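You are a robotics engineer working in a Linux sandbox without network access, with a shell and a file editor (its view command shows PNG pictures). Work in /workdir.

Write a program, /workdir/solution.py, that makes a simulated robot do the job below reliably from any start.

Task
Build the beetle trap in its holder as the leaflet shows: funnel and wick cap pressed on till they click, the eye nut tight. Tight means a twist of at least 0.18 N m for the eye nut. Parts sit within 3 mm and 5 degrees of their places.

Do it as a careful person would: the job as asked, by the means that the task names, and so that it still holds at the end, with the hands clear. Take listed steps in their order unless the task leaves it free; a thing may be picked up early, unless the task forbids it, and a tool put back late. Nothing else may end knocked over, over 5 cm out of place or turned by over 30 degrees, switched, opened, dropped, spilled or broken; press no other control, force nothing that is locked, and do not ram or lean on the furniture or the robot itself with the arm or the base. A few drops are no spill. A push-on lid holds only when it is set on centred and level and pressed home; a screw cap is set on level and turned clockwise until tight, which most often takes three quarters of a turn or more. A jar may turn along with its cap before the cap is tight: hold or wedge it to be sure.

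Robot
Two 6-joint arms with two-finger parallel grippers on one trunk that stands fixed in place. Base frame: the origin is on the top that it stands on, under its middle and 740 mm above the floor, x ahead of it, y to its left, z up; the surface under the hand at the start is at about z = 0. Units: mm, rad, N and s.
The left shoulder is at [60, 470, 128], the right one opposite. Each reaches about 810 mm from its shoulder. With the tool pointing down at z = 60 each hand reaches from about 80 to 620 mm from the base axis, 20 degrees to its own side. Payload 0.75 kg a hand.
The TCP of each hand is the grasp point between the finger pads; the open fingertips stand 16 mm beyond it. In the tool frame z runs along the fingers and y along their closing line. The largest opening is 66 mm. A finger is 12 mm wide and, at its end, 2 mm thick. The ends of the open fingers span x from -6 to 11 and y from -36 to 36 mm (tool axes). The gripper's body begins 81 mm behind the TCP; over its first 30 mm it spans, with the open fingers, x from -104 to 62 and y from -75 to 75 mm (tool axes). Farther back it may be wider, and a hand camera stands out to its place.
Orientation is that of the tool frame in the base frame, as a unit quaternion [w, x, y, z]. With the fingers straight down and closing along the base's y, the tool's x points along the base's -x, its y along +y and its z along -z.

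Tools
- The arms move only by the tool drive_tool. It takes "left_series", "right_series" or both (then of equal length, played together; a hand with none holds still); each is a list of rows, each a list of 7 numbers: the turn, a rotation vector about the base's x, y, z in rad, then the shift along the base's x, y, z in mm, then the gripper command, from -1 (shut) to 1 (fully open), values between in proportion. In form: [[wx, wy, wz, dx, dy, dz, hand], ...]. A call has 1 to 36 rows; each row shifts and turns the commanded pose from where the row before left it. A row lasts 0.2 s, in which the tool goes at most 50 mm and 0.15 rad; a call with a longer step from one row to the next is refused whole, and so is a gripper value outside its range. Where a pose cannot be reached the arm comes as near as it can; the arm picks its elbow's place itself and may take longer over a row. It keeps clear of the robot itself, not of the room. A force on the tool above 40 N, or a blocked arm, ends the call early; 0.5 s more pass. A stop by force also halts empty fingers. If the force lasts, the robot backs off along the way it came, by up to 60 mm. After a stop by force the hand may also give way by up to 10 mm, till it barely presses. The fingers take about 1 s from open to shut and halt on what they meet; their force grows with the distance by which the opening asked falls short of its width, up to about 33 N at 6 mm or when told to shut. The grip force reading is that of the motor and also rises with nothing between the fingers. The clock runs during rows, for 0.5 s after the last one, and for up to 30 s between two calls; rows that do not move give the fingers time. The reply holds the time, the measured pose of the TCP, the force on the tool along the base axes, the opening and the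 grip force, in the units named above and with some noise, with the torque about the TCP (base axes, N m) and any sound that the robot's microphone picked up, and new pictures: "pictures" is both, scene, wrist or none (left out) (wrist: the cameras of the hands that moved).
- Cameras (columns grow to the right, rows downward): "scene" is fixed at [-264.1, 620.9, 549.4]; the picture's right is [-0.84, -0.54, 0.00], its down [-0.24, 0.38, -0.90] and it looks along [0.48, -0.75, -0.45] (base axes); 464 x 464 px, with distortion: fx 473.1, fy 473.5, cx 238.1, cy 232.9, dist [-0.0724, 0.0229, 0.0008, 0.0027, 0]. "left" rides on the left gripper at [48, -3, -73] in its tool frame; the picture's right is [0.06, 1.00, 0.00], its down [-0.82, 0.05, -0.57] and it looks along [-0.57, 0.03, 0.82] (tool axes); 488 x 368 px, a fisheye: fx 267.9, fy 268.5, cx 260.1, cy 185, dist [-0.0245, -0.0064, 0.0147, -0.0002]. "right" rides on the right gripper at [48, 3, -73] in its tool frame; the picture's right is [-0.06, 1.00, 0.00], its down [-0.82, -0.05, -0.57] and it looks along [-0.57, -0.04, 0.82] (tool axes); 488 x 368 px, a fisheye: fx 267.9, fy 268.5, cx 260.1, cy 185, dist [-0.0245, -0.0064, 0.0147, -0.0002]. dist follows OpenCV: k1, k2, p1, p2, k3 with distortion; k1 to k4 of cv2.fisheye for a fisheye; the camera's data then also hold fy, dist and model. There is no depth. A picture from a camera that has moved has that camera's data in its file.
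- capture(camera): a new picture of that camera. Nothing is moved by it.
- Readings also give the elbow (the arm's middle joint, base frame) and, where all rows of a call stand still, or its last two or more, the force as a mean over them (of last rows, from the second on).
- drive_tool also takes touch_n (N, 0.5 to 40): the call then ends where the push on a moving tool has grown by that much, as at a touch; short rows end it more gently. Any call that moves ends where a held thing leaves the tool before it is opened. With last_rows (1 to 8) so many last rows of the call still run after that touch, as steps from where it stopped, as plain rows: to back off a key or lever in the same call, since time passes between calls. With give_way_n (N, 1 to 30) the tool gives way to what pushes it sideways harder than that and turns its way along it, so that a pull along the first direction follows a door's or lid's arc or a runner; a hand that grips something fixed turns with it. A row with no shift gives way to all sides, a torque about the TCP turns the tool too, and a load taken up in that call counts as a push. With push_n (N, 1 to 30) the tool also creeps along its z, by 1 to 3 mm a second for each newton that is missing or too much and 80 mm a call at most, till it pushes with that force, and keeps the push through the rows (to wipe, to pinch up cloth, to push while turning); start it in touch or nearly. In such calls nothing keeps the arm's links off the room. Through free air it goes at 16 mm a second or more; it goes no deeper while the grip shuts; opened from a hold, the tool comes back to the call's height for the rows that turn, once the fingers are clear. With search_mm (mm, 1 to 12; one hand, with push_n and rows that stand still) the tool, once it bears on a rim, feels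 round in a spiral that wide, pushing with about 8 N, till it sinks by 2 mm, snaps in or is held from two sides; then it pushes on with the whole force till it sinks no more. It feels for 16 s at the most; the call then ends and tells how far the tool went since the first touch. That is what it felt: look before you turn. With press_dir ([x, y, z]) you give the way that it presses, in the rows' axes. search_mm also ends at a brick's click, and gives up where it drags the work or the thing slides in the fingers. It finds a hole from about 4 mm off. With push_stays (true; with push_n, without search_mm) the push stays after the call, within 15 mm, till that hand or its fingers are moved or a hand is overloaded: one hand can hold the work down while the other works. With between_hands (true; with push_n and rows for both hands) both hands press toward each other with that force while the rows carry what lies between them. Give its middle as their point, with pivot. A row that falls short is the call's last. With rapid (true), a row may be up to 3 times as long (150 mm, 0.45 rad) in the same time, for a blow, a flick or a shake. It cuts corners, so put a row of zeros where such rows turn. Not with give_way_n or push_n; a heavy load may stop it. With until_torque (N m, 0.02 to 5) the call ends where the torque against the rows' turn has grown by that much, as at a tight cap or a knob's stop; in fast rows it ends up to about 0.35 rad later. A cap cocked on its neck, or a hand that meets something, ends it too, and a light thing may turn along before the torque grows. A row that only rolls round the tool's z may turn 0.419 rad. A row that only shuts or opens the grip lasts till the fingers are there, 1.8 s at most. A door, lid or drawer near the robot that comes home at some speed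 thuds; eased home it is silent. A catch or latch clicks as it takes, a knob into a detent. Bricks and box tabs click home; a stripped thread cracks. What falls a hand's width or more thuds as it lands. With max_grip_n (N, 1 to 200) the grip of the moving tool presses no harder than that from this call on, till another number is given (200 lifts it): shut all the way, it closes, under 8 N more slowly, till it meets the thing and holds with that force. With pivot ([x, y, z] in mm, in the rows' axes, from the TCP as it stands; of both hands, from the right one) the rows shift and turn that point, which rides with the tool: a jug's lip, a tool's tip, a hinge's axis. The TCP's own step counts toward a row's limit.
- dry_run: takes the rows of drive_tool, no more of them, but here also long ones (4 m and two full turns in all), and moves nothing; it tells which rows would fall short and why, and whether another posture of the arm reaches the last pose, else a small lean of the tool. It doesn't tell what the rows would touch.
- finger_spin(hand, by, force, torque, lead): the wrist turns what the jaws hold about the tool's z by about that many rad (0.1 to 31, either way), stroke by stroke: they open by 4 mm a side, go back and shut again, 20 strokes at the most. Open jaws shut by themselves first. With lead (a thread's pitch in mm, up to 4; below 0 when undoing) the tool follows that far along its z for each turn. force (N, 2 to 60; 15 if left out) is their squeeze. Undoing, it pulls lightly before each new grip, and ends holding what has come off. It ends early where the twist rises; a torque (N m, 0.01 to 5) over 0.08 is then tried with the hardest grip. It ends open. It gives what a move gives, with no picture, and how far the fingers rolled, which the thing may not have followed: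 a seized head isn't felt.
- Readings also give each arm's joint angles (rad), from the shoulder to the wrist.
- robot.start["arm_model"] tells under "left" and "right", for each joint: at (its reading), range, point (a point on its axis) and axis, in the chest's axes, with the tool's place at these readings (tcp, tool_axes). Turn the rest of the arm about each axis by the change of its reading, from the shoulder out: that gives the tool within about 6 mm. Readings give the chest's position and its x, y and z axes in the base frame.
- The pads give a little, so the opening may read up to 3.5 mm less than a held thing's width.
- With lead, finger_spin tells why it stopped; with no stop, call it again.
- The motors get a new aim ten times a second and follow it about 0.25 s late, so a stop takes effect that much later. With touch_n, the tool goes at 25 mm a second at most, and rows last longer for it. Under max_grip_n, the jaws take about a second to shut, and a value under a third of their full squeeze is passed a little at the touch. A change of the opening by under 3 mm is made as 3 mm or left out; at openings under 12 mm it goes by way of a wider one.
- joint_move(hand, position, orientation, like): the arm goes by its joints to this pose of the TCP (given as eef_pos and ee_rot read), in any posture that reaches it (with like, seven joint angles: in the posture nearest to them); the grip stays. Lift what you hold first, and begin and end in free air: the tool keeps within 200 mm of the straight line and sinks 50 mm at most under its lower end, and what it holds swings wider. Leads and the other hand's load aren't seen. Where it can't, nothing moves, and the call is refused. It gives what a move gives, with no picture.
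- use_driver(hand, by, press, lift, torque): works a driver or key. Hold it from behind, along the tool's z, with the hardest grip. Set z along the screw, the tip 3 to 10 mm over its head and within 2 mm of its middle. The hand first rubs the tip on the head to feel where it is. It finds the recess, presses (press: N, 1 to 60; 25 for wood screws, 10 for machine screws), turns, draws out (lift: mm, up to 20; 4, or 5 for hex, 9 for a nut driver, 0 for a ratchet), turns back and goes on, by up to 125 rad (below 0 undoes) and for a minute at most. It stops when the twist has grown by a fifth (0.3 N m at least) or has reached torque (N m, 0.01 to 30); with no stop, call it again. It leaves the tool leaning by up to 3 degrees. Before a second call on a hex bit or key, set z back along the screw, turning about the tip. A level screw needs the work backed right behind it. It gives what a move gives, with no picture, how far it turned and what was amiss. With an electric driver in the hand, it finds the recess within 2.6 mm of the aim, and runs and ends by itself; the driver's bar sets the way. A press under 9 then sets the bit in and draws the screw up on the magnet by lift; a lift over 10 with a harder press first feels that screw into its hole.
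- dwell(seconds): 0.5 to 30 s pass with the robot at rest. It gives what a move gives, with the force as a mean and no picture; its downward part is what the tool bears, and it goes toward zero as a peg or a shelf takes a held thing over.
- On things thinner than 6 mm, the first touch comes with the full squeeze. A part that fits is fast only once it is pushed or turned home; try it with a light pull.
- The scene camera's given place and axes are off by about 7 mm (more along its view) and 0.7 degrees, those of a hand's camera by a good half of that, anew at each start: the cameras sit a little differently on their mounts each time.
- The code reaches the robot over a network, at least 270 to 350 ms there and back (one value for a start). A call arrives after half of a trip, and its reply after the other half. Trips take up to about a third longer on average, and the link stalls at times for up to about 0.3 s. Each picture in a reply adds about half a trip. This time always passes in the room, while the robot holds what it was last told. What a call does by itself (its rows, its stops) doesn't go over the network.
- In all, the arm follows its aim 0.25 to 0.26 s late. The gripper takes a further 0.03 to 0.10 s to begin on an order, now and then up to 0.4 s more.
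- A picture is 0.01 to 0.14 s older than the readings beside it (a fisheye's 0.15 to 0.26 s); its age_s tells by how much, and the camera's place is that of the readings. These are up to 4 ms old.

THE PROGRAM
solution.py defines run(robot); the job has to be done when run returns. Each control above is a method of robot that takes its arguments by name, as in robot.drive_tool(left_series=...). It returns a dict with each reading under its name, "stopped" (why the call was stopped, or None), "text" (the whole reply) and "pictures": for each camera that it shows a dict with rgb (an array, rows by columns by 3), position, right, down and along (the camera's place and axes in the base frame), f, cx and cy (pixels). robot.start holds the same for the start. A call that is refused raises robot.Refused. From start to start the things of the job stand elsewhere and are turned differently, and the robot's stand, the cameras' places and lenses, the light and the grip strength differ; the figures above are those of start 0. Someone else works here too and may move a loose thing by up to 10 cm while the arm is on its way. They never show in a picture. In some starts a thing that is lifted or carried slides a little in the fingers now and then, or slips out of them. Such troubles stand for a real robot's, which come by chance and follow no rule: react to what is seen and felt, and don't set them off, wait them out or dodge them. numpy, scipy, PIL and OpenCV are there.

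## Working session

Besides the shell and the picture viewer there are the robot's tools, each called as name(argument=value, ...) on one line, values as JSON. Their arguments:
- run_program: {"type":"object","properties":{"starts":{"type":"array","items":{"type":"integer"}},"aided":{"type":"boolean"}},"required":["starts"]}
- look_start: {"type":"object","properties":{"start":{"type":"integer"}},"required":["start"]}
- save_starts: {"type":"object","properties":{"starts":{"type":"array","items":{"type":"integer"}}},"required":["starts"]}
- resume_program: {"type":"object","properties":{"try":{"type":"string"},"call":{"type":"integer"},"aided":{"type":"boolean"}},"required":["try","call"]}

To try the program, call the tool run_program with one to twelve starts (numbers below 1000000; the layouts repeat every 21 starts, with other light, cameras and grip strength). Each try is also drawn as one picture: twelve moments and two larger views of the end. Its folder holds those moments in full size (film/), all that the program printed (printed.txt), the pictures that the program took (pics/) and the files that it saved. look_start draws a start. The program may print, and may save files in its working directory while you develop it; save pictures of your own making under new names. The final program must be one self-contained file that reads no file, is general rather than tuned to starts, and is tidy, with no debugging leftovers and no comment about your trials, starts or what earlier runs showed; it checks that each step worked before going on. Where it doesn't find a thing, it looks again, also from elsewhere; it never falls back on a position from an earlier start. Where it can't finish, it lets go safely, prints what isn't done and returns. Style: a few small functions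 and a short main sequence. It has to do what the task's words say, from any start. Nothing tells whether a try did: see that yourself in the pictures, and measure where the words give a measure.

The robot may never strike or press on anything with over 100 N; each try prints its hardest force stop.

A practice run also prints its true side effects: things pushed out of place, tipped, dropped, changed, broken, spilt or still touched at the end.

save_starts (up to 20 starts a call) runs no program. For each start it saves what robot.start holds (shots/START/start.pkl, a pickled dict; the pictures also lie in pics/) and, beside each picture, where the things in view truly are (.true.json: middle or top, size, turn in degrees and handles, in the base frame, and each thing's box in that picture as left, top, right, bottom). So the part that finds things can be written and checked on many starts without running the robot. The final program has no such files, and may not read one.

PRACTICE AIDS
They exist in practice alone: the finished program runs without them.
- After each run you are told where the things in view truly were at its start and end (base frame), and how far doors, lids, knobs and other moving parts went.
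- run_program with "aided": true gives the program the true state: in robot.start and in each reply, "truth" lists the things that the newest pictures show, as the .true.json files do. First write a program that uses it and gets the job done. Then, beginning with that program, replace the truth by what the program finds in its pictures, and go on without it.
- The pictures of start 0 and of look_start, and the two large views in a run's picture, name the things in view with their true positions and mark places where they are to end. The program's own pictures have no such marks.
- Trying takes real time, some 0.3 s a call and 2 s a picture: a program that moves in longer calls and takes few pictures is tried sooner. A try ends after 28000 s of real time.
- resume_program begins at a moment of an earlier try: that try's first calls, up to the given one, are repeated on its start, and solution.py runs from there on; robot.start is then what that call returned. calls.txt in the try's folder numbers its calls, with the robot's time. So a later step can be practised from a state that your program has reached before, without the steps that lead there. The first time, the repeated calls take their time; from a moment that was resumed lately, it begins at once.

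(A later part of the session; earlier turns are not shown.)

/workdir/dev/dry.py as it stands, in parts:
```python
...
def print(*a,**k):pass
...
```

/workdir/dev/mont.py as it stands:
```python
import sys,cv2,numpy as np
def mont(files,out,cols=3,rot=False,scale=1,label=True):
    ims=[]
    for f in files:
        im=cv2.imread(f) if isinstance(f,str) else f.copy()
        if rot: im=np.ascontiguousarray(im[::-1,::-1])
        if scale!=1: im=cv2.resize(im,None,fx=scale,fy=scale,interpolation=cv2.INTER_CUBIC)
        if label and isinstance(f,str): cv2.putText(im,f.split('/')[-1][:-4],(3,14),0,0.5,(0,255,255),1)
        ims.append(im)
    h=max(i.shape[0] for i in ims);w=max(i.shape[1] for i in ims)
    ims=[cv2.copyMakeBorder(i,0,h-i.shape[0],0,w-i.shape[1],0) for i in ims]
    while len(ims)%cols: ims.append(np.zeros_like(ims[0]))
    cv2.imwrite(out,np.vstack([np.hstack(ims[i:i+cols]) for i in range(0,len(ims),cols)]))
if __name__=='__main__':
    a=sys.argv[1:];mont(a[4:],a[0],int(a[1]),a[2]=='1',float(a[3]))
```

```bash
cd /workdir && cat dev/h.py dev/full.py dev/lg.sh dev/st.py; cat src/25_parts.py src/50_fitting.py
```

```text
import pickle,os,time,re,traceback
np.set_printoptions(precision=1,suppress=True,linewidth=200)
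_T0=time.time();_N=[0,0];_log=open('dbg.txt','a')
def _f(a):
    if isinstance(a,np.ndarray) and a.shape==(6,):return '['+' '.join('%.1f'%x for x in a*[1,1,1,57.3,57.3,57.3])+']'
    if isinstance(a,(np.ndarray,list,tuple)) and np.ndim(a)==1 and not any(isinstance(x,str) for x in a):return '['+' '.join('%.1f'%x for x in a)+']'
    if isinstance(a,(float,np.floating)):return '%.2f'%a
    return str(a)
def DBG(*a):print('c%d'%_N[0],*map(_f,a),file=_log,flush=True)
import inspect
_TRUTH={};_EST={};_THINGS=[]
_NAMES={'jar':'catch jar','strainer':'drain strainer','fin':'trap fin','roof':'trap roof','vial':'lure vial','funnel':'trap funnel','nut':'eye nut','cap':'wick cap','rack':'fin rack','leaflet':'trap leaflet'}
_SHAPES={v:k for k,v in list(globals().items()) if isinstance(v,Shape)}|{FINGERS[0]:'FINGERS[0]',FINGERS[1]:'FINGERS[1]'}
def truth_of(name,mid,age=8):
    c=_TRUTH.get(_NAMES.get(name.split()[0]),(0,[]))
    return min(c[1],key=lambda t:np.linalg.norm(t['centre']-mid),default=None) if c[0]>=_N[0]-age else None
def terr(t,pose):
    mid=carry(pose,t.shape.middle);tr=truth_of(t.name,mid)
    if not tr:return ''
    yaw=(np.arctan2(pose[1,0],pose[0,0])/DEG-tr['yaw']+45)%90-45 if tr['tilt']<12 and t.shape not in(VIAL,CAP) else 0
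    return 'E<%.0f %.0f %.0f t%.0f y%.0f>'%(*(mid-tr['centre']),tilt_of(pose)-tr['tilt'],yaw)
def draw_fit(views,things,others,poses,label,size=480):
    homes={m:m.pose for m in poses};ims=[]
    for m in poses:m.pose=poses[m]
    for v in views:
        uv=[seen_edges(v,t,[*things,*others,*v.hands])[1] for t in things]
        al=uv[0] if len(uv[0]) else v.pixels(things[0].middle)[None]
        c=(al.max(0)+al.min(0))/2;h=np.clip((al.max(0)-al.min(0)).max()*.6+25,70,190)
        s=size/(2*h)*(-1 if v.pose[2,1]>0 else 1);M=np.array([[s,0,size/2-s*c[0]],[0,s,size/2-s*c[1]]])
        im=cv2.warpAffine(np.ascontiguousarray(v.rgb[...,::-1]),M,(size,size),flags=cv2.INTER_CUBIC);im=(255*(im/255.)**.75).astype(np.uint8)
        for u,col in zip(uv,itertools.cycle([(255,255,0),(0,255,0),(0,255,255)])):
            for p in (u@M[:,:2].T+M[:,2]):cv2.circle(im,tuple(int(x*8) for x in p),5,col,-1,cv2.LINE_AA,3)
        cv2.putText(im,'%s %s'%(label,v.arm.side),(3,14),0,.5,(0,255,255),1);ims.append(im)
    for m in poses:m.pose=homes[m]
    return ims
def pack(views,things):
    T=lambda t:(t.name,_SHAPES.get(t.shape),t.colour,t.pose)
    return dict(things=[T(t) for t in things],views=[dict(side=v.arm.side,rgb=v.rgb,pose=v.pose,joints=v.joints,masked=v.masked,hands=[T(t) for t in v.hands]) for v in views],
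      arms={v.arm.side:(v.arm.errors,v.arm.wood) for v in views},truth=_TRUTH,call=_N[0])
_fit=fit
def fit(slacks,views,others,*a,**k):
    c0=time.process_time();r=_fit(slacks,views,others,*a,**k);c0=time.process_time()-c0;_N[1]+=1
    st=inspect.stack(0);tag=st[2 if st[1].function=='measure' else 1].function;things=things_in(slacks);al=list(dict.fromkeys([*things,*others]));mem=[*al,*views]
    pickle.dump(pack(views,al)|dict(tag=tag,args=(a,k),others=[al.index(t) for t in others],slacks=[([mem.index(m) for m in s.members],s.axes,s.sizes) for s in slacks],result={mem.index(m):p for m,p in r.poses.items()}),open('show_%03d.pkl'%_N[1],'wb'))
    ims=draw_fit(views,things,others,r.poses,'%d c%d %s'%(_N[1],_N[0],tag))
    if ims:cv2.imwrite('show_%03d_%s.jpg'%(_N[1],tag),np.hstack(ims),[cv2.IMWRITE_JPEG_QUALITY,90])
    M=lambda t,p:p@shift(*t.shape.middle)
    DBG('#%d'%_N[1],tag,things[0].name,*['%d'%(100*s) for s in r.support.values()],gap(M(things[0],things[0].pose),M(things[0],r.poses[things[0]])),*[terr(t,r.poses[t]) for t in things[:2]],'%ds'%c0)
    return r
class Counted:
    def __init__(s,robot):s.r=robot;s.start=robot.start;s.Refused=robot.Refused
    def __getattr__(s,name):
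        def call(**k):
            r=getattr(s.r,name)(**k);_N[0]+=1
            if r.get('truth') and name=='capture':
                new={}
                for t in r['truth']:new.setdefault(t['name'],[]).append(t)
                _TRUTH.update({k:(_N[0],v) for k,v in new.items()})
                pickle.dump((_N[0],r['truth'],{t.name:t.pose for t in _THINGS}),open('truth.pkl','ab'))
                for t in known(_THINGS):
                    tr=t.name in _NAMES and truth_of(t.name,t.middle,0)
                    if tr:
                        d=tr['centre']-t.middle
                        if np.linalg.norm(d-_EST.get(t.name,0))>12 and np.linalg.norm(d)>12:DBG('EVENT',t.name,'truly off by',d,'tilt',tr['tilt'])
                        _EST[t.name]=d
            if r.get('stopped'):DBG('STOPPED',r['stopped'])
            m=re.search(r'(?m)^.*out of reach.*$',r.get('text') or '')
            if m:DBG('REACH',m.group(0)[55:200])
            m=re.search(r'(?im)^.*(sound|heard|click|thud).*$',r.get('text') or '')
            if m:DBG('SOUND',m.group(0)[:200])
            return r
        return call
_KEEP=('held_width','errors','heading','wood','fingers','hold','goal','aim','mount','lens','read','width')
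def CHECKPOINT(arms,tag):
    st=dict(n=_N[0],arms=[{k:(getattr(a,k) if k!='lens' else a.lens.__dict__) for k in _KEEP}|{'load':a.load and a.load.name} for a in arms],things={t.name:t.pose for t in arms[0].things},joined=[t.name for t in arms[0].things if t.joined],slots={t.name:t.slot for t in arms[0].things})
    pickle.dump(st,open('ck_%s.pkl'%tag,'wb'));DBG('CHECKPOINT',tag,'t=%d real=%d cpu=%d'%(arms[1].reply['t'],time.time()-_T0,time.process_time()))
def KEEP(views,arms):
    _N[1]+=1;DBG('KEEP',_N[1]);pickle.dump(pack(views,known(arms[0].things)),open('show_%03d.pkl'%_N[1],'wb'))
_set_up=set_up
def set_up(robot):
    arms,things=_set_up(robot);_THINGS[:]=things;return arms,things
def START():return int(re.search(r'start(\d+)',os.getcwd()).group(1))
def begin(robot,ck=None):
    robot=Counted(robot);s=START()
    if ck:
        live=robot.start;robot.start=pickle.load(open('/workdir/data/s0/start.pkl','rb'))
    arms,things=set_up(robot)
    if ck:
        st=pickle.load(open('/workdir/runs/'+ck,'rb'));_N[0]=st['n']
        for t in things:t.pose=st['things'].get(t.name);t.joined=t.name in st.get('joined',());t.slot=st['slots'][t.name] if 'slots' in st else None if t.joined else t.slot
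        for a,d in zip(arms,st['arms']):
            for k in _KEEP:
                if k!='lens' and k in d:setattr(a,k,d[k])
            if 'aim' not in d:
                a.aim=q=a.goal+a.lead(a.goal);T=links(a.shoulder,q)[3]
                a.note(robot.joint_move(hand=a.side,position=T[:3,3].tolist(),orientation=np.roll(Rotation.from_matrix(T[:3,:3]).as_quat(),1).tolist(),like=[q[0],q[1],0,q[2],q[3],q[4],q[5]]))
            a.load=d['load'] and named(things,d['load'])
    else:
        st=pickle.load(open(f'/workdir/data/world{s}.pkl','rb'))
        for t in things:t.pose=st['things'].get(t.name)
        for a,e,w in zip(arms,st['errors'],st['wood']):a.errors,a.wood=e,w
        for a in arms:a.move(shift(z=max(0.,290-a.pose[2,3]))@a.pose)
    return arms,things
_note=Arm.note
def _noted(s,r):s.reply=r;_note(s,r)
Arm.note=_noted
_play=Arm.play;_J=open('joints.txt','a')
def _logged(s,path,*a,**k):
    g0,h0,q0=s.goal,s.heading,s.joints;ok=_play(s,path,*a,**k)
    if len(path):print(_N[0],int(s.side=='right'),int(ok),len(path),int(s.load is not None),*np.round(np.r_[q0,g0,h0,s.goal,s.heading,s.joints],5),file=_J,flush=True)
    return ok
Arm.play=_logged
_run=run
def run(robot):
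    try:_run(Counted(robot))
    except Exception:DBG(traceback.format_exc())
#!/bin/bash
# lg.sh RUN from to [extra exclude regexp]
awk -v a=$2 -v b=$3 '{n=substr($1,2)+0} /^c[0-9]/&&n>=a&&n<=b' /workdir/runs/$1/dbg.txt | grep -vE "^c[0-9]+ (take|relaxed|KEEP|${4:-zzz})" | sed -E 's/False \[0.0 0.0 0.0 0.0 0.0 0.0\]//; s/-0\.0/0/g; s/0\.0 /0 /g; s/; the commanded.*//; s/\(the readings.*//' | cut -c1-175
"""st.py RUN : attempts per part, troubles"""
import sys,glob,re,collections
for f in sorted(glob.glob(f'/workdir/runs/{sys.argv[1]}_*/dbg.txt')):
    out=[];n=collections.Counter()
    for l in open(f):
        w=l.split()
        if len(w)<2:continue
        if w[1][0]=='#' and w[2] in('sight','check'):n[w[2][0]]+=1
        if w[1] in('sought','twist','TROUBLE'):n[{'sought':'k','twist':'w','TROUBLE':'T'}[w[1]]]+=1
        if w[1]=='CHECKPOINT':
            x=''.join(f'{k}{v}' for k,v in n.items() if v>1 or k in 'kT')
            if x:out.append(w[2]+':'+x)
            n.clear()
    print(f.split('start')[1].split('/')[0],*out,'| rest',dict(n) or '')


# ---------------------------------------------------------------- the parts, and the hand

HOLDER = Shape([lathe([(0, 0), (60, 0), (60, 8), (59.9, 8), (59.9, 36), (27.7, 36), (27.7, 8), (0, 8)], 4)]
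               + [rod(3.5, 36, 36.3, 12, Q @ shift(46, 46)) for Q in QUARTERS])
JAR = Shape([lathe([(0, 0), (27, 0), (27, 75), (24, 75), (24, 3), (0, 3)], 4)], 2.5)
STRAINER = Shape([rod(22.5, 7.5, 10.3, 4), rod(4.7, 10.3, 58, 16)]
                 + [rod(2.3, 0, 7.5, 4, Q @ shift(17.7, 17.7)) for Q in QUARTERS], 2.)
FUNNEL = Shape([lathe([(19, 0), (23, 0), (23, 8.5), (28.6, 8.5), (28.6, 14.5), (19, 14.5), (19, 0)], 4),
                lathe([(20, 14.5), (67.8, 60), (67.8, 72), (62.6, 72), (62.6, 60), (17, 15.5), (20, 14.5)], 40),
                rod(4.8, 24, 180, 4), rod(3, 180, 198, 12)]
               + [box(1.9, 10.3, 1.9, 10.3, 24, 168, Q) for Q in QUARTERS]
               + [box(62, 69, y, y + 3, 72, 78, Q) for Q in QUARTERS for y in (-5, 2)])
FIN = Shape([slab([(-33, 0), (-7, 0), (23.5, 23), (23.5, 29.5), (33, 29.5), (33, 121.5), (30.5, 124), (-33, 124)],
                  -1.5, 1.5, about(X_AXIS, 90))], 2.5)
SLOTS = (-67.5, -22.5, 22.5, 67.5)
ROOF = Shape([lathe([(0, 0), (78.7, 0), (78.7, 12), (16, 12), (16, 24), (0, 24)], 48),
              rod(5.2, 24, 24.05, 4), rod(9.5, 12, 12.05, 24, shift(30, -30))], 2.5,
             holes=rod(4, 11, 12, 16, shift(30, -30))[2])
NUT = Shape([rod(10, 0, 18.5), lathe([(12.8 + 3.1 * np.cos(a), 3.1 * np.sin(a)) for a in np.arange(14) * np.pi / 6],
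                                     12, shift(z=32.5) @ about(X_AXIS, 90) @ about(Z_AXIS, 15))], 1.5)
VIAL = Shape([lathe([(0, 0), (8, 0), (8, 41), (13, 41), (13, 49.5), (5.2, 49.5), (5.2, 60), (0, 60)], 24)], 1.5)
CAP = Shape([lathe([(0, 0), (11, 0), (11, 14.6), (2.7, 14.6), (2.7, 19), (0, 19)], 24)], 1.5)
RACK = Shape([box(-94, -46, -95, 95, 0, 30), box(-46, -35, -95, 95, 0, 44), box(-35, 27, -95, 95, 0, 8),
              box(27, 46, -95, 95, 0, 37), rod(9, 30, 30.05, 16, shift(-72, -51))]
             + [box(-35, 35, y + side - 2, y + side + 2, 8, 44) for y in SLOTS for side in (-4, 4)], 4.)
LEAFLET = Shape([taper((-96, -92, -210, 210, 0), (92, 96, -210, 210, 265))], 8.)
LEAFLET.core = np.array([(-96 + .72 * z, y, z) for y in range(-200, 201, 25) for z in (8, 20, 60)])
LEAFLET.halo = np.array([(x, y, 1) for x in (-105, -125) for y in range(-200, 201, 40)]
                        + [(-96 + .72 * z, y, z) for y in (-220, -240, 220, 240) for z in (1, 10, 20, 30)])
MAST_FOOT = Shape([rod(48, 0, 50), rod(34, 50, 120)], 6.)
MAST = Shape([rod(24, 0, 600, 12, shift(z=100) @ about(Y_AXIS, -13))], 8.)
ARM_FOOT = Shape([rod(103, 0, 20, 16), rod(68, 20, 170, 16)], 8.)

FINGER_LEVELS = [(-21, 25, 6, 23, -85), (-27, 32, 5.5, 23, -66), (-24, 30, 4.5, 22.5, -48),
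                 (-19, 22, 3, 20, -35), (-1.5, 9, 0, 1.5, 15.5)]
FINGERS = [Shape([taper(*FINGER_LEVELS)]),
           Shape([taper(*[(x0, x1, -y1, -y0, z) for x0, x1, y0, y1, z in FINGER_LEVELS])])]
PALM = Shape([box(-25, 28, -75, 75, -101, -81), box(20, 66, -12, 12, -94, -74), box(-120, -20, -23, 23, -140, -96),
              box(-40, 20, -23, 23, -140, -88), box(-42, 42, -42, 42, -240, -140)], 7.)
FORE_LINK = Shape([box(-30, 270, -35, 35, -30, 30)], 12.)
UPPER_LINK = Shape([box(-25, 25, -35, 35, 120, 330), box(25, 90, -35, 35, 270, 330)], 12.)


# ---------------------------------------------------------------- fitting shapes to pictures

GLOSSY = "brown"


class Thing:
    """sure: the merit that proves a find; joined: it is part of the trap by now; slot: where it is in the rack."""

    def __init__(self, name, shape, colour=None, pose=None, sure=.45):
        self.name, self.shape, self.colour, self.pose, self.sure = name, shape, colour, pose, sure
        self.joined, self.last_pose, self.slot = False, None, None

    @property
    def middle(self):
        return carry(self.pose, self.shape.middle)

    @property
    def lost(self):
        return self.pose is None and self.last_pose is not None

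    def hides(self, eye, points):
        local = inv(self.pose)
        return self.shape.hides(carry(local, eye), carry(local, points))


def sample(image, uv):
    return cv2.remap(image, uv.astype(np.float32), None, cv2.INTER_LINEAR, borderMode=cv2.BORDER_REPLICATE)


def seen_edges(view, thing, others):
    """The thing's edge samples in plain sight: points, pixels, outward normals there, and shares."""
    eye, shape, R = view.pose[:3, 3], thing.shape, thing.pose[:3, :3]
    k = shape.outline(carry(inv(thing.pose), eye))
    points = carry(thing.pose, shape.points[k])
    free = view.shows(view.pixels(points)) & (np.linalg.norm(points - eye, axis=1) > 45)
    for other in others:
        if other is not thing and free.any():
            free[free] = ~other.hides(eye, points[free])
    k, points = k[free], points[free]
    uv = view.pixels(points)
    normals = unit(view.pixels(points + .1 * shape.tangents[k] @ R.T) - uv)[:, ::-1] * [1, -1]
    outward = view.pixels(points + .1 * shape.sides[k].sum(1) @ R.T) - uv
    return points, uv, normals * np.where((normals * outward).sum(1) < 0, -1, 1)[:, None], shape.share[k]


def find_edges(view, colour, uv, normals, reach):
    """Offset of the likeliest edge along each normal, and how clear it is."""
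    s = np.arange(-reach - 1, reach + 1.1, .5)
    across = uv[:, None] + normals[:, None] * s[:, None]
    along = (normals[:, ::-1] * [1, -1])[:, None]
    profile = sum(sample(view.tones(), across + along * a) for a in (-1, 0, 1)) / 3
    slope = np.linalg.norm(profile[:, 2:] - profile[:, :-2], axis=2)
    before, here, after = slope[:, :-2], slope[:, 1:-1], slope[:, 2:]
    inside = 1 if colour == GLOSSY else sample(view.likeness(colour), across[:, 2:-2] - 1.7 * normals[:, None])
    clear = np.clip((here - .12) / .45, 0, 1) * (here >= before) * (here >= after) * (.25 + .75 * inside)
    best = np.arange(len(uv)), (clear * np.exp(-1.4 * (s[2:-2] / reach) ** 2)).argmax(1)
    fine = .25 * (before - after)[best] / np.minimum((before + after - 2 * here)[best], -1e-6)
    return s[2:-2][best[1]] + np.clip(fine, -.5, .5), clear[best]


class Slack:
    """How far things and views may be off together: mm along and degrees about the axes of a pose."""

    def __init__(self, members, axes, shifts, turns):
        self.members, self.axes = members, axes
        self.sizes = np.r_[np.broadcast_to(shifts, 3), np.broadcast_to(turns, 3) * DEG]

    def slopes(self, points, directions):
        """How far the points go along the directions for each of the six ways to be off."""
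        R = self.axes[:3, :3]
        return np.c_[directions @ R, np.cross(points - self.axes[:3, 3], directions) @ R] * self.sizes

    def apply(self, step):
        for member in self.members:
            member.pose = self.axes @ nudge(shift(), step * self.sizes) @ inv(self.axes) @ member.pose


def loose(things, across, up, tilt, yaw):
    return Slack(things, shift(*things[0].middle), (across, across, up), (tilt, tilt, yaw))


def things_in(slacks):
    return list(dict.fromkeys(m for slack in slacks for m in slack.members if isinstance(m, Thing)))


def edges_of(view, slacks, others):
    """For each thing that has slack: its edges in the view, and how they shift as the slack is used."""
    things = things_in(slacks)
    for thing in things:
        points, uv, normals, share = seen_edges(view, thing, dict.fromkeys([*things, *others, *view.hands]))
        if len(points):
            g = np.array([((view.pixels(points + .01 * d) - uv) * normals).sum(1) * 100 for d in np.eye(3)]).T
            J = [((thing in s.members) - (view in s.members)) * s.slopes(points, g) for s in slacks]
            yield thing, uv, normals, share, np.hstack(J)


Fit = collections.namedtuple("Fit", "score support poses")


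def refine(slacks, views, others=(), reaches=(6, 5, 4, 3, 2, 2), view_slack=(.4, .1), guess=()):
    """Where the things' edges lie on the pictures' edges, setting out from a guess at the slack's use.

    support is the share of each thing's edges that was found; the score also counts the slack that was used.
    """
    things = things_in(slacks)
    homes = {member: member.pose for member in [*things, *views]}
    slacks = slacks + [Slack([view], view.pose, *view_slack) for view in views]
    used = np.r_[guess, np.zeros(6 * len(slacks) - len(guess))]
    for reach in reaches:
        use_slack(homes, slacks, used)
        blocks, counts = [], {thing: np.array([0., 5.]) for thing in things}
        for view in views:
            for thing, uv, normals, share, J in edges_of(view, slacks, others):
                offsets, clear = find_edges(view, thing.colour, uv, normals, reach)
                blocks.append((offsets, clear * share, J))
                counts[thing] += (clear * share) @ np.exp(-offsets ** 2 / 1.5), share.sum()
        if not blocks:
            break
        offsets, weights, J = (np.concatenate(column) for column in zip(*blocks))
        step = np.zeros(len(used))
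        for width in np.array([1, .7, .5, .35, .3]) * reach:
            weighted = J.T * (weights / (1 + ((offsets - J @ step) / width) ** 2) ** 2)
            step = np.linalg.solve(weighted @ J + np.eye(len(used)), weighted @ offsets - used)
        used = used + step
    use_slack(homes, slacks, used)
    result = Fit(sum(.4 * (found - .3 * sought) for found, sought in counts.values()) - used @ used / 2,
                 {thing: found / sought for thing, (found, sought) in counts.items()},
                 {member: member.pose for member in homes})
    use_slack(homes, [], [])
    return result


def use_slack(homes, slacks, used):
    for member, home in homes.items():
        member.pose = home
    for slack, own in zip(slacks, np.reshape(used, (-1, 6))):
        slack.apply(own)


def guesses(slacks, views, tries):
    """Ways for the first thing to be off, ever farther: at random, and step by step where it swings freely."""
    first = things_in(slacks)[0]
    sizes = np.concatenate([s.sizes * (first in s.members and not set(views) & set(s.members)) for s in slacks])
    swings = np.eye(len(sizes))[(np.arange(len(sizes)) % 6 > 2) & (sizes > 5 * DEG)]
    for attempt in range(tries):
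        guess = (sizes > 0) * RANDOM.normal(size=len(sizes)) * min(.4 * attempt, 3)
        yield guess
        yield from .3 * guess + np.r_[swings, -swings] * .8 * (attempt + 1)


def fit(slacks, views, others, tries=4, enough=.62, view_slack=(1.2, .25)):
    """The best of several refinements, the first of them from where the things are thought to be."""
    best = refine(slacks, views, others, (4, 3, 3, 2, 2), view_slack)
    for guess in guesses(slacks, views, tries):
        trial = refine(slacks, views, others, (12, 9, 7, 5, 4, 3, 2, 2), view_slack, guess)
        best = max(best, trial, key=lambda f: f.score)
        if best.support[things_in(slacks)[0]] > enough:
            break
    return best


def adopt(result):
    for thing in result.support:
        thing.pose = result.poses[thing]
```

```bash
cd /workdir && python dev/st.py 037; grep -n "CHECKPOINT roof" runs/037_start30/dbg.txt; dev/lg.sh 037_start30 372 520 "follow" | head -70
```

```text
21 fin3:s3c2 | rest {'s': 3, 'c': 3, 'w': 10, 'T': 7}
22 nut:c2w10 | rest 
23 roof:s2T1 nut:s3c2w10 | rest {'s': 5, 'T': 7}
24 nut:s3c2w10 | rest {'s': 6, 'T': 7}
25 strainer:s25T2 funnel:T1 | rest {'s': 2, 'c': 2, 'T': 7}
26 nut:c2w10 | rest 
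27 fin2:T1 nut:c2w10 | rest 
28 jar:T1s2k1c2 funnel:s18k6T4 | rest {'s': 5, 'T': 7}
30 | rest {'s': 1, 'c': 1, 'w': 10, 'T': 7}
31 nut:c2w12T3 | rest {'s': 1, 'c': 2, 'T': 7}
170:c372 CHECKPOINT roof t=1061 real=1288 cpu=132
c372 #29 check roof 85 46 65 65 0 0 [0.5 -0.3 -0.7 -0.1 0 0] E<-1 1 -1 t0 y0> E<-1 1 -1 t0 y-0> 0s
c372 measured roof [0 0.3 0.4 -0.1 -0.2 -0.1]
c372 CHECKPOINT roof t=1061 real=1288 cpu=132
c372 moves nut ('right', 50)
c376 #30 recheck nut 78 [0 1.7 -0.5 0.2 0.1 0.8] E<-1 4 -0 t-0 y0> 0s
c381 grip nut 17.60 20.00 33.20
c390 #31 sight nut 62 81 [0.6 -1.0 2.7 -0.1 -0.6 0.3] E<-1 0 -1 t1 y-0> E<-1 1 -0 t0 y0> 0s
c390 measured nut [-1.3 1.8 25.4 0.7 0.5 0.4]
c395 press 4 [0.1 0.5 0.8 0.2 0.2 0.2] [4.0 2.8 11.1]
c402 #32 check nut 64 80 [-0.1 0 0.4 0.4 0.4 0.1] E<-1 1 -0 t1 y1> E<-1 1 -0 t0 y0> 0s
c402 measured nut [0.3 0.1 1.1 -0.5 0.1 0.1]
c411 #33 find_eye nut 50 78 [-0.5 -0.3 0.2 0.1 -0.1 -1.3] E<-2 1 -1 t0 y-1> E<-2 1 -0 t0 y0> 0s
c411 eye [0.1 -0.1 -0.1 -0.1 0 -1.2]
c414 grip 17.60 [0 -0.4 -0.6 0 0.1 0.1] 0.01 [9.3 11.7 5.8]
c415 twist 177.44 [-0.4 -0.5 -0.9] 0.10 [2.6 3.6 -0.1] 17.60
c418 #34 find_eye nut 50 80 [-0.6 -0.3 0.5 0.1 0 0.1] E<-1 1 -1 t0 y-1> E<-1 1 -0 t0 y1> 0s
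c418 eye [0.1 -0.1 -0.2 0 -0.1 -178.1]
c420 grip 17.60 [-0.4 -1.0 0.1 0 -0.3 0.2] 0.03 [0.5 0.2 0.0]
c421 twist 177.62 [-0.4 -0.6 0] 0.05 [4.4 5.7 -0.7] 17.60
c424 #35 find_eye nut 49 81 [-0.1 -0.2 -0.2 0.1 0.1 0.5] E<-1 0 -1 t0 y-1> E<-1 0 0 t0 y-0> 0s
c424 eye [0 -0.1 -0.9 -0.2 0 4.8]
c426 grip 17.60 [-0.1 -0.8 0.1 0.1 -0.2 0.2] 03 [8.4 10.2 4.1]
c427 twist 177.45 [-1.1 -1.2 0.1] 0.08 [0.7 0.8 0.4] 17.60
c430 #36 find_eye nut 49 80 [-0.3 0 -0.2 -0.1 0 1.2] E<-1 0 -2 t0 y-2> E<-1 0 0 t0 y0> 0s
c430 eye [0 0 -1.6 0 0 -171.7]
c432 grip 18.40 [0 -0.9 0.2 0.1 -0.4 0.7] 0.05 [3.2 3.9 1.0]
c433 twist 152.07 [-0.3 -0.1 0.1] 0.08 [7.1 10.6 3.9] 18.40
c436 #37 find_eye nut 55 80 [0.2 1.0 0.2 -0.2 0.3 0.1] E<-1 1 -1 t0 y-1> E<-1 1 0 t0 y0> 0s
c436 eye [-0.1 0.1 -1.8 0 -0.1 37.1]
c438 grip 18.40 [0.1 -2.4 0.3 -0.1 -0.4 0.1] 02 [4.7 6.3 1.5]
c439 twist 177.26 [-1.2 -2.2 0.2] 0.06 [2.5 3.5 0.1] 18.40
c442 #38 find_eye nut 57 82 [0.1 0.2 0.1 0.1 0.1 1.1] E<-1 2 -1 t0 y-1> E<-1 1 0 t0 y1> 0s
c442 eye [0 0 -2.2 0 0 -139.2]
c444 grip 18.60 [0.5 -1.8 1.7 0.2 -0.5 0.2] 03 [6.5 10.9 7.1]
c445 twist 177.54 [-1.0 -2.2 1.6] 0.09 [-0.3 -1.2 -0.9] 18.60
c448 #39 find_eye nut 58 83 [-0.1 0.3 -0.4 -0.1 0 0.2] E<-1 2 -1 t0 y-1> E<-1 2 -0 t0 y1> 0s
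c448 eye [0 0 -2.9 0 0 43.4]
c450 grip 18.60 [0.4 -2.4 1.7 0.3 -0.6 0.1] 0.00 [7.7 10 6.6]
c451 twist 177.47 [-1.8 -3.4 2.4] 0.08 [-0.8 -0.8 0.2] 18.60
c454 #40 find_eye nut 57 80 [0.2 0.1 0 0.1 0.1 1.1] E<-1 2 -2 t0 y-0> E<-1 2 -0 t0 y1> 0s
c454 eye [0 -0.1 -3.4 0 -0.1 -133.0]
c456 grip 18.60 [0.3 -1.5 1.3 0.4 -0.7 0.3] 0.04 [7.9 10.4 5.8]
c457 twist 177.01 [-2.0 -3.1 2.5] 0.03 [-5.9 -6.9 -6.0] 18.60
c460 #41 find_eye nut 65 83 [-0.1 0.1 -0.4 -0.1 0 0.4] E<-1 2 -2 t0 y-1> E<-1 2 0 t0 y0> 0s
c460 eye [-0.1 0 -3.9 0 0 50.5]
c462 grip 18.60 [0.5 -1.7 1.0 0.5 -0.8 0.4] 0.00 [6.7 9.9 6.0]
c463 STOPPED stopped in row 23 (right hand): the torque grew by the amount asked
c463 twist 107.36 [-4.0 -0.7 1.6] 0.11 [0.9 -0.2 0.2] 15.80
c464 STOPPED stopped in row 20 (right hand): the held thing left the tool
c464 twist 32.09 [-5.0 -0.7 1.5] 01 [0.4 0.1 1.8] 0.00
c467 #42 find_eye nut 27 82 [-0.5 -0.1 0.1 0 -0.2 -2.4] E<-2 2 -1 t1 y18> E<-2 2 0 t1 y0> 0s
c467 eye [0 -0.1 -3.4 0 0 -92.2]
c470 grip 24.60 [1.3 3.1 -2.4 0 0.3 0.5] 0.02 [5.7 9.5 11.4]
c470 TROUBLE the hand missed the nut
c478 EVENT roof truly off by [-0.3 1.4 28.0] tilt 0
c478 EVENT funnel truly off by [-0.4 1.6 28.5] tilt 0
c478 EVENT jar truly off by [-0.6 2.1 28.4] tilt 0
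c478 EVENT strainer truly off by [-1.6 2.1 28.9] tilt 0
c478 EVENT nut truly off by [-0.2 1.2 28.5] tilt 0
c478 #43 find_eye nut 20 10 [-2.0 3.1 -0.1 0.1 -0.1 23.2] E<-2 2 -29 t1 y-5> E<-2 2 -28 t1 y41> 0s
c478 TROUBLE the nut does not show on the stud
c484 #44 find_eye nut 22 8 [-1.0 2.5 -0.8 0 0.4 40.6] E<-1 1 -29 t1 y13> E<-1 1 -28 t1 y42> 0s
c484 TROUBLE the nut does not show on the stud
c490 #45 find_eye nut 23 5 [-0.7 1.7 -0.2 -0.1 0.2 40.8] E<-0 0 -29 t1 y13> E<-1 0 -28 t1 y41> 0s
c490 TROUBLE the nut does not show on the stud
c496 #46 find_eye nut 20 6 [-0.4 2.0 -0.2 0 0.1 -6.5] E<-0 1 -29 t1 y-34> E<-0 1 -28 t1 y41> 0s
c496 TROUBLE the nut does not show on the stud
c502 #47 find_eye nut 20 7 [-0.8 2.0 -0.5 0.1 -0.1 -10.6] E<-1 1 -29 t1 y-38> E<-0 1 -28 t1 y41> 0s
c502 TROUBLE the nut does not show on the stud
c508 #48 find_eye nut 16 4 [-0.6 0.8 -0.3 0.3 0 4.7] E<-0 -0 -29 t1 y-23> E<-0 -0 -28 t1 y41> 0s
```

```bash
cd /workdir && for s in 22 26; do a=$(grep "CHECKPOINT roof" runs/037_start$s/dbg.txt | cut -d' ' -f1 | tr -d c); b=$(grep "CHECKPOINT nut" runs/037_start$s/dbg.txt | cut -d' ' -f1 | tr -d c); echo == $s; dev/lg.sh 037_start$s $a $b "follow|measured|moves|#[0-9]+ (recheck|sight|watch)" | grep -E "twist|grip |STOP|eye " | cut -c1-120; done
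```

```text
== 22
c366 grip nut 17.90 20.00 31.20
c395 #32 find_eye nut 57 84 [0.1 0.7 -0.1 -0.2 0.2 -13.9] E<2 -2 -2 t0 y1> E<2 -2 -0 t0 y-1> 0s
c395 eye [0 0 -0.2 0 0 -16.3]
c401 grip 17.70 [-0.6 -1.6 1.3 0.2 -0.3 -0.2] 0.03 [4.3 10.2 5.3]
c402 twist 177.41 [-0.7 -1.6 0.7] 0.02 [4.1 6.4 0.8] 17.70
c405 #33 find_eye nut 50 83 [-0.5 -1.4 0.3 0.5 -0.1 0.0] E<2 -2 -2 t0 y-1> E<2 -2 -0 t0 y0> 0s
c405 eye [0 -0.2 -0.4 0.1 0.3 166.5]
c407 grip 18.50 [-0.6 -1.7 1.9 0.1 0.1 -0.1] 0.05 [0.5 1.7 -0.6]
c408 twist 177.18 [-0.6 -0.7 1.6] 0.02 [2.3 4.8 1.2] 18.50
c411 #34 find_eye nut 52 83 [0.3 0.7 0.2 -0.2 0.2 0.0] E<2 -2 -1 t0 y-1> E<2 -2 -0 t0 y0> 0s
c411 eye [0 0.2 -0.8 0.1 -0.1 -9.8]
c413 grip 18.50 [-0.7 -1.2 1.5 0.5 -0.1 0.3] 0.02 [6.2 14.4 9.4]
c414 twist 146.72 [-1.0 -2.5 1.4] 0.05 [-2.1 -3.5 -2.6] 18.50
c417 #35 find_eye nut 46 87 [-0.1 0.3 -0.3 -0.2 0 0.2] E<2 -1 -2 t0 y-1> E<2 -2 -0 t0 y-0> 0s
c417 eye [-0.1 0 -1.5 0 0 -156.6]
c420 grip 17.70 [1.7 0.8 -1.3 -0.3 -0.1 0.1] 02 [-2.7 -5.1 0.3]
c421 twist 177.98 [0.4 1.2 -1.5] 0.01 [-4.8 -8.2 -0.2] 17.70
c424 #36 find_eye nut 50 86 [0 0.1 0 -0.1 -0.3 0.4] E<2 -1 -2 t0 y-2> E<2 -2 -0 t0 y-0> 0s
c424 eye [-0.1 0 -1.9 0.1 0 25.6]
c426 grip 17.70 [0.5 1.5 -1.3 -0.5 0.1 -0.3] 03 [-4.5 -7.3 -0.1]
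c427 twist 177.50 [1.4 1.8 -1.5] 0.01 [-0.5 -3.1 0.6] 17.70
c430 #37 find_eye nut 46 84 [0.3 -0.2 0 0 0.2 0.7] E<2 -2 -2 t0 y-0> E<2 -2 -0 t0 y-1> 0s
c430 eye [-0.1 0.2 -2.4 0.1 0.1 -151.8]
c432 grip 17.70 [1.2 2.1 -1.6 -0.2 0.3 -0.4] 0.00 [-1.6 -2.4 -1.0]
c433 twist 177.74 [1.0 2.5 -2.1] 0.05 [-2.2 -3.9 0.3] 17.70
c436 #38 find_eye nut 52 83 [-0.1 0.1 0.2 -0.1 -0.1 -0.6] E<2 -2 -2 t0 y-2> E<2 -2 -0 t0 y0> 0s
c436 eye [0 0.1 -2.8 0 -0.1 30.0]
c439 grip 18.50 [-0.6 -2.1 1.9 0.1 0.1 0.1] 01 [5.4 9.4 4.2]
c440 twist 177.56 [-1.6 -2.7 1.7] 0.02 [2.0 5.9 1.3] 18.50
c443 #39 find_eye nut 50 86 [0.3 0.2 -0.2 -0.1 -0.1 0.6] E<2 -1 -2 t0 y-2> E<2 -2 -0 t0 y-0> 0s
c443 eye [-0.2 0.2 -3.5 0 0.2 -146.5]
c446 grip 18.50 [1.4 2.2 0 -0.2 0.1 0.3] 01 [0 -1.3 2.1]
c447 twist 178.00 [1.5 2.4 -0.3] 0.06 [0.9 3.7 4.5] 18.50
c450 #40 find_eye nut 54 83 [0.1 0.1 -0.2 0 0 1.3] E<1 -1 -2 t0 y-0> E<2 -2 -0 t0 y-1> 0s
c450 eye [-0.1 0 -3.7 0 0 36.1]
c452 grip 18.50 [0.6 1.8 0.6 -0.3 0 0.1] 02 [-4.8 -8.6 -0.7]
c453 STOPPED stopped in row 26 (right hand): the torque grew by the amount asked
c453 twist 125.39 [2.0 3.3 -0.2] -0.11 [-1.8 -3.0 -1.1] 18.70
c454 STOPPED stopped in row 5 (right hand): the torque grew by the amount asked
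c454 twist 2.50 [1.7 2.8 -0.2] 08 [-2.3 -2.6 -2.9] 18.70
c457 #41 find_eye nut 26 84 [-0.2 -0.5 -0.1 0 -0.1 -2.2] E<2 -2 -1 t1 y-45> E<2 -2 -0 t1 y0> 0s
c457 eye [-0.1 0 -3.7 0 0 -94.0]
== 26
c372 grip nut 18.00 20.00 28.10
c403 #32 find_eye nut 53 82 [-0.4 -0.5 -0.4 0 -0.3 0.4] E<1 -4 -2 t0 y-0> E<1 -3 -0 t0 y-0> 0s
c403 eye [0 0 -0.6 0.1 0 0.1]
c406 grip 18.00 [-0.2 -0.2 0.3 0.1 0.2 -0.4] 03 [6.9 11.2 6.5]
c407 twist 177.24 [0.2 -0.7 -0.1] 0.13 [9.0 11.3 7.5] 18.00
c410 #33 find_eye nut 50 84 [0 0.1 -0.2 0 0 -2.1] E<-0 -4 -3 t0 y-3> E<1 -3 -0 t0 y-1> 0s
c410 eye [0 -0.2 -1.2 -0.1 -0.1 -179.2]
c412 grip 18.00 [-0.6 -1.9 0.1 0 0.1 -0.2] 04 [0.2 -0.3 -0.9]
c413 twist 177.81 [-1.1 -0.3 0.1] 0.05 [7.3 11.5 7.8] 18.00
c416 #34 find_eye nut 51 80 [0.3 0.3 0.4 0.1 0 0.9] E<0 -4 -2 t0 y-2> E<1 -4 -0 t0 y0> 0s
c416 eye [0 -0.1 -1.5 -0.1 0 4.1]
c419 grip 18.60 [1.8 2.8 1.4 0.3 -0.3 -0.2] 02 [-4.9 -9.0 -0.8]
c420 twist 176.98 [2.5 4.5 1.2] 0.12 [4.3 6.2 11.7] 18.60
c423 #35 find_eye nut 57 84 [0.2 -0.1 -0.4 0 0 1.8] E<1 -4 -3 t0 y0> E<1 -4 -0 t0 y0> 0s
c423 eye [0.1 0.1 -2.4 0 0.1 -171.0]
c426 grip 18.00 [-1.3 -0.9 -0.9 -0.1 -0.1 0.3] 0.03 [7.2 10.4 4.5]
c427 twist 177.39 [-1.4 -0.8 -1.0] 0.07 [7.2 9.9 5.8] 18.00
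c430 #36 find_eye nut 55 80 [0.6 1.3 0.9 -0.1 0.2 -0.1] E<1 -3 -1 t0 y-0> E<1 -3 -0 t0 y-1> 0s
c430 eye [-0.2 0 -2.0 0 0.1 11.4]
c432 grip 17.70 [-1.5 -2.3 -1.5 0.5 0.1 0.5] 0.00 [7.5 8.6 3.3]
c433 twist 152.24 [-2.6 -2.9 -1.2] 0.08 [4.9 6.2 1.0] 17.70
c436 #37 find_eye nut 59 84 [0.3 0.4 0 0 0.1 -0.3] E<1 -3 -2 t0 y-2> E<1 -3 -0 t0 y-0> 0s
c436 eye [-0.1 0.1 -2.3 0 0.1 -140.7]
c439 grip 18.60 [1.5 1.4 1.3 0.3 0 0.1] 0.04 [-7.5 -10.5 -2.1]
c440 twist 177.05 [2.3 1.4 1.2] 0.04 [-1.1 -2.5 -0.3] 18.60
c443 #38 find_eye nut 60 80 [0.2 0.4 -0.4 -0.1 -0.1 1.2] E<1 -2 -2 t0 y-1> E<1 -2 -0 t0 y0> 0s
c443 eye [-0.2 0.1 -3.3 0.1 0 43.2]
c445 grip 18.60 [1.3 1.8 0 0 0.1 0.1] 01 [-7.5 -10.9 -5.1]
c446 twist 177.04 [1.9 1.1 0.1] 0.01 [-4.3 -5.7 0.5] 18.60
c449 #39 find_eye nut 59 79 [-0.1 0 -0.2 -0.2 -0.2 0.6] E<1 -2 -2 t0 y-1> E<1 -2 -0 t0 y-1> 0s
c449 eye [-0.1 0.1 -3.7 -0.1 0.4 -133.3]
c452 grip 18.30 [-1.6 -3.6 1.8 -0.1 0.1 0.1] 0.03 [7.5 9.6 5.2]
c453 twist 177.62 [-3.6 -4.0 2.0] 0.05 [2.2 4.2 1.7] 18.00
c456 #40 find_eye nut 61 83 [0.3 0.1 -0.3 0 -0.1 0.4] E<1 -2 -2 t0 y-1> E<1 -3 -0 t0 y0> 0s
c456 eye [-0.1 0.1 -3.8 0.1 0 49.6]
c459 grip 18.60 [2.3 2.1 0.8 0.2 -0.2 0.1] 0.03 [-7.6 -10.7 -2.3]
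c460 STOPPED stopped in row 23 (right hand): the torque grew by the amount asked
c460 twist 108.51 [3.7 2.8 0.9] 07 [2.8 3.6 4.4] 18.90
c461 STOPPED stopped in row 4 (right hand): the torque grew by the amount asked
c461 twist 1.54 [3.8 2.7 0.8] 09 [2.2 3.2 5.3] 18.90
c464 #41 find_eye nut 38 88 [-0.5 -0.4 -0.6 0 -0.2 34.1] E<1 -2 -2 t0 y-9> E<-0 -2 -0 t0 y0> 0s
c464 eye [0 0 -4.1 0.1 0 -26.5]
```

```bash
cd /workdir && ls runs/037_start22 | grep -v "^show_" | tr '\n' ' '; cat runs/037_start22/printed.txt | tail -5; sed -n 452,456p runs/037_start22/calls.txt | cut -c1-250; cat src/30_kinematics.py; cat dev/sh.py | head -30
```

```text
calls.txt ck_cap.pkl ck_fin1.pkl ck_fin2.pkl ck_fin3.pkl ck_fin4.pkl ck_found.pkl ck_funnel.pkl ck_jar.pkl ck_nut.pkl ck_roof.pkl ck_strainer.pkl ck_vial.pkl dbg.txt film film.png joints.txt pics printed.txt solution.py truth.pkl The trap is built.
452 1391.8 s drive_tool
453 1399.7 s drive_tool
454 1401.6 s drive_tool
455 1404.9 s drive_tool
456 1411.8 s drive_tool


# ---------------------------------------------------------------- the arms' geometry

UPPER_ARM, FOREARM, HAND = np.array([59.5, 0., 300.]), 300., 200.
LOWEST = np.array([-2.95, -1.7, .3, -2.95, .2, -2.95])
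HIGHEST = np.array([2.95, 1.18, 3.05, 2.95, 2.13, 2.95])
FLANGE = about(Y_AXIS, 90)


def links(shoulder, q):
    """Poses of the upper arm, the forearm, the wrist and the tool."""
    upper = shift(*shoulder) @ turn([0, 0, q[0]]) @ turn([0, q[1], 0])
    fore = upper @ shift(*UPPER_ARM) @ turn([0, q[2] - np.pi / 2, 0])
    wrist = fore @ shift(FOREARM) @ turn([q[3], 0, 0]) @ turn([0, q[4], 0])
    return upper, fore, wrist, wrist @ turn([q[5], 0, 0]) @ shift(HAND) @ FLANGE


def joints_for(shoulder, tool):
    """Elbow-up joint angles for a tool pose; the arm is stretched towards it if it is too far."""
    w = tool[:3, 3] - HAND * tool[:3, 2] - shoulder
    a, d = np.linalg.norm(UPPER_ARM), np.linalg.norm(w)
    heading, rise = np.arctan2(w[1], w[0]), np.arctan2(w[2], np.hypot(w[0], w[1]))
    up = rise + np.arccos(np.clip((a * a + d * d - FOREARM ** 2) / (2 * a * d), -1, 1))
    out = rise - np.arccos(np.clip((FOREARM ** 2 + d * d - a * a) / (2 * FOREARM * d), -1, 1))
    lean = np.arctan2(UPPER_ARM[2], UPPER_ARM[0]) - up
    M = turn([0, out, 0]) @ turn([0, 0, -heading]) @ tool @ FLANGE.T
    return np.array([heading, lean, np.pi / 2 - lean - out, np.arctan2(M[1, 0], -M[2, 0]),
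                     np.arccos(np.clip(M[0, 0], -1, 1)), np.arctan2(M[0, 1], M[0, 2])])


def read_pose(reply, side):
    T = shift(*reply[side + "_eef_pos"])
    T[:3, :3] = Rotation.from_quat(np.roll(reply[side + "_ee_rot"], -1)).as_matrix()
    return T


def camera_pose(picture):
    return frame(picture["right"], picture["along"], picture["position"])
import sys,glob,cv2,numpy as np
# sh.py RUN n1 n2 ... [cN columns] [sN tile size] : stack show pictures
run=sys.argv[1];ims=[];cols=4;size=400
for a in sys.argv[2:]:
    if a.startswith('c'):cols=int(a[1:]);continue
    if a.startswith('s'):size=int(a[1:]);continue
    if '_' in a:run=a;continue
    f=glob.glob(f'/workdir/runs/{run}/show_{int(a):03d}_*.jpg')
    if not f:print('no',a);continue
    im=cv2.imread(f[0]);ims+=[im[:,k:k+480] for k in range(0,im.shape[1],480)]
while len(ims)%cols:ims.append(0*ims[0])
ims=[cv2.resize(i,(size,size),interpolation=cv2.INTER_AREA) for i in ims]
cv2.imwrite('/workdir/m.png',np.vstack([np.hstack(ims[i:i+cols]) for i in range(0,len(ims),cols)]))
```

```bash
cd /workdir && export OMP_NUM_THREADS=1 OPENBLAS_NUM_THREADS=1; python dev/sh.py 037_start30 41 42 && cp m.png m1.png;  python dev/sh.py 037_start22 40 41 && python -c "
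import cv2,numpy as np
a=cv2.imread('m1.png');b=cv2.imread('m.png');print(a.shape,b.shape)
cv2.imwrite('m.png',np.vstack([a,b]))"
```

```text
(400, 1600, 3) (400, 1600, 3)
```

```bash
cd /workdir && python dev/sh.py 037_start30 41 42 037_start22 40 41 s360
```

```text
(no output)
```

View /workdir/m.png

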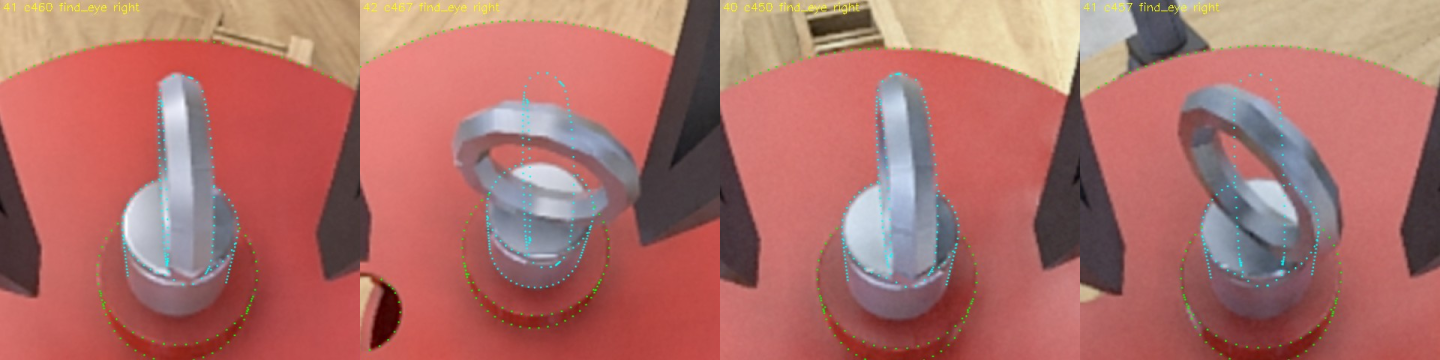

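```bash
cd /workdir && export OMP_NUM_THREADS=1 OPENBLAS_NUM_THREADS=1; cat dev/lib.py | head -60; ls dev data | head -120 | tr '\n' ' '
```

```text
"""offline loading of the sources and of recorded runs"""
import pickle,sys,time,glob,os
sys.path.insert(0,'/workdir/dev')
from mont import mont
for f in sorted(glob.glob('/workdir/src/*.py')):exec(compile(open(f).read(),f,'exec'))
np.set_printoptions(precision=2,suppress=True,linewidth=170)
import traceback
DBG=SHOW=CHECKPOINT=KEEP=lambda *a:None
class FakeRobot:
    def __init__(s,start):s.start=start
def load_survey(s,fresh=False):
    L=pickle.load(open(f'/workdir/data/s{s}/log.pkl','rb'));r=FakeRobot(pickle.load(open(f'/workdir/data/s{s}/start.pkl','rb')))
    things=[];arms=[Arm(r,'left',things),Arm(r,'right',things)];arms[0].other,arms[1].other=arms[::-1];views=[View(arms[l['side']=='right'],l['reply']['pictures'][l['side']]) for l in L]
    f=f'/workdir/data/calib{s}.pkl'
    if fresh or not os.path.exists(f):
        calibrate(arms,views);pickle.dump(([a.errors for a in arms],[v.pose for v in views]),open(f,'wb'))
    else:
        E,P=pickle.load(open(f,'rb'))
        for a,e in zip(arms,E):a.errors=e;learn_looks(a,[v for v in views if v.arm is a])
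        for v,p in zip(views,P):v.pose=p
    truth={}
    for l in L:
        for t in l['reply'].get('truth',[]):truth[(t['name'],tuple(t['centre']) if t['name']=='trap fin' else 0)]=t
    return arms,views,list(truth.values())
SHAPES={'catch jar':JAR,'drain strainer':STRAINER,'trap fin':FIN,'trap roof':ROOF,'lure vial':VIAL,'trap funnel':FUNNEL,'eye nut':NUT,'wick cap':CAP}
def overlay(v,things,size=400,half=None,others=(),label='',draw=True):
    uv=[seen_edges(v,t,[*things,*others,*v.hands])[1] for t in things];al=np.vstack(uv)
    if not len(al):al=v.pixels(things[0].middle)[None]
    if half==0:al=uv[0] if len(uv[0]) else al
    c=(al.max(0)+al.min(0))/2;h=half or (al.max(0)-al.min(0)).max()*.55+6
    s=size/(2*h)*(-1 if v.pose[2,1]>0 else 1);M=np.array([[s,0,size/2-s*c[0]],[0,s,size/2-s*c[1]]])
    im=cv2.warpAffine(np.ascontiguousarray(v.rgb[...,::-1]),M,(size,size),flags=cv2.INTER_CUBIC);im=(255*(im/255.)**.75).astype(np.uint8)
    for u,col in zip(uv,itertools.cycle([(255,255,0),(0,255,0),(0,255,255),(255,128,128)])):
        for p in (u@M[:,:2].T+M[:,2])[:9999*draw]:cv2.circle(im,tuple(int(x*8) for x in p),6,col,-1,cv2.LINE_AA,3)
    cv2.putText(im,str(label),(3,14),0,.45,(0,255,255),1);return im
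def true_pose(t):
    n=t['name'];c=t['centre'];T=shift(*c)@about(Z_AXIS,t['yaw'])
    if n=='eye nut':return T@about(X_AXIS,t['tilt'])@shift(0,0,-25.5)
    if t['tilt']>2:return None
    return T@shift(0,0,-t['size'][2]/2)
def load_world(s):
    r=FakeRobot(pickle.load(open(f'/workdir/data/s{s}/start.pkl','rb')));arms,things=set_up(r);st=pickle.load(open(f'/workdir/data/world{s}.pkl','rb'))
    for t in things:t.pose=st['things'].get(t.name)
    for a,e,w in zip(arms,st['errors'],st['wood']):a.errors,a.wood=e,w
    return arms,things
def load_show(run,n):
    """arms, kit things, views, and the record (with slacks, others rebuilt) of a recorded fit or KEEP"""
    d=pickle.load(open(f'/workdir/runs/{run}/show_{n:03d}.pkl','rb'))
    f=f'/workdir/runs/{run}/start.pkl'
    r=FakeRobot(pickle.load(open(f if os.path.exists(f) else '/workdir/data/s0/start.pkl','rb')));arms,things=set_up(r)
    ck=glob.glob(f'/workdir/runs/{run}/ck_*.pkl')
    if ck and not os.path.exists(f):
        for a,x in zip(arms,pickle.load(open(ck[0],'rb'))['arms']):a.lens.__dict__=x['lens'];a.mount=x['mount']
    def T(t):
        name,shape,colour,pose=t
        for k in things:
            if k.name==name and k.pose is None or k.name==name and not isinstance(k,Part):k.pose=pose;return k
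        return Thing(name,eval(shape) if shape else None,colour,pose)
    al=[T(t) for t in d['things']]
    for a in arms:
data: cal0.pkl cal1.pkl cal10.pkl cal11.pkl cal12.pkl cal13.pkl cal14.pkl cal15.pkl cal16.pkl cal17.pkl cal18.pkl cal19.pkl cal2.pkl cal20.pkl cal3.pkl cal4.pkl cal5.pkl cal6.pkl cal7.pkl cal8.pkl cal9.pkl calib0.pkl calib1.pkl calib10.pkl calib11.pkl calib12.pkl calib13.pkl calib14.pkl calib15.pkl calib16.pkl calib17.pkl calib18.pkl calib19.pkl calib2.pkl calib20.pkl calib3.pkl calib4.pkl calib5.pkl calib6.pkl calib7.pkl calib8.pkl calib9.pkl found0.pkl found1.pkl found10.pkl found11.pkl found12.pkl found13.pkl found14.pkl found15.pkl found16.pkl found17.pkl found18.pkl found19.pkl found2.pkl found20.pkl found3.pkl found4.pkl found5.pkl found6.pkl found7.pkl found8.pkl found9.pkl s0 s1 s10 s11 s12 s13 s14 s15 s16 s17 s18 s19 s2 s20 s3 s4 s5 s6 s7 s8 s9 selfhit.pkl selfhit2.pkl world0.pkl world1.pkl world10.pkl world11.pkl world12.pkl world13.pkl world14.pkl world15.pkl world16.pkl world17.pkl world18.pkl world19.pkl world2.pkl world20.pkl world3.pkl world4.pkl world5.pkl world6.pkl world7.pkl world8.pkl world9.pkl  dev: ba.py base0.py build.sh c1.py crop.py d2.py dry.py f1.py f2.py f3.py 
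```

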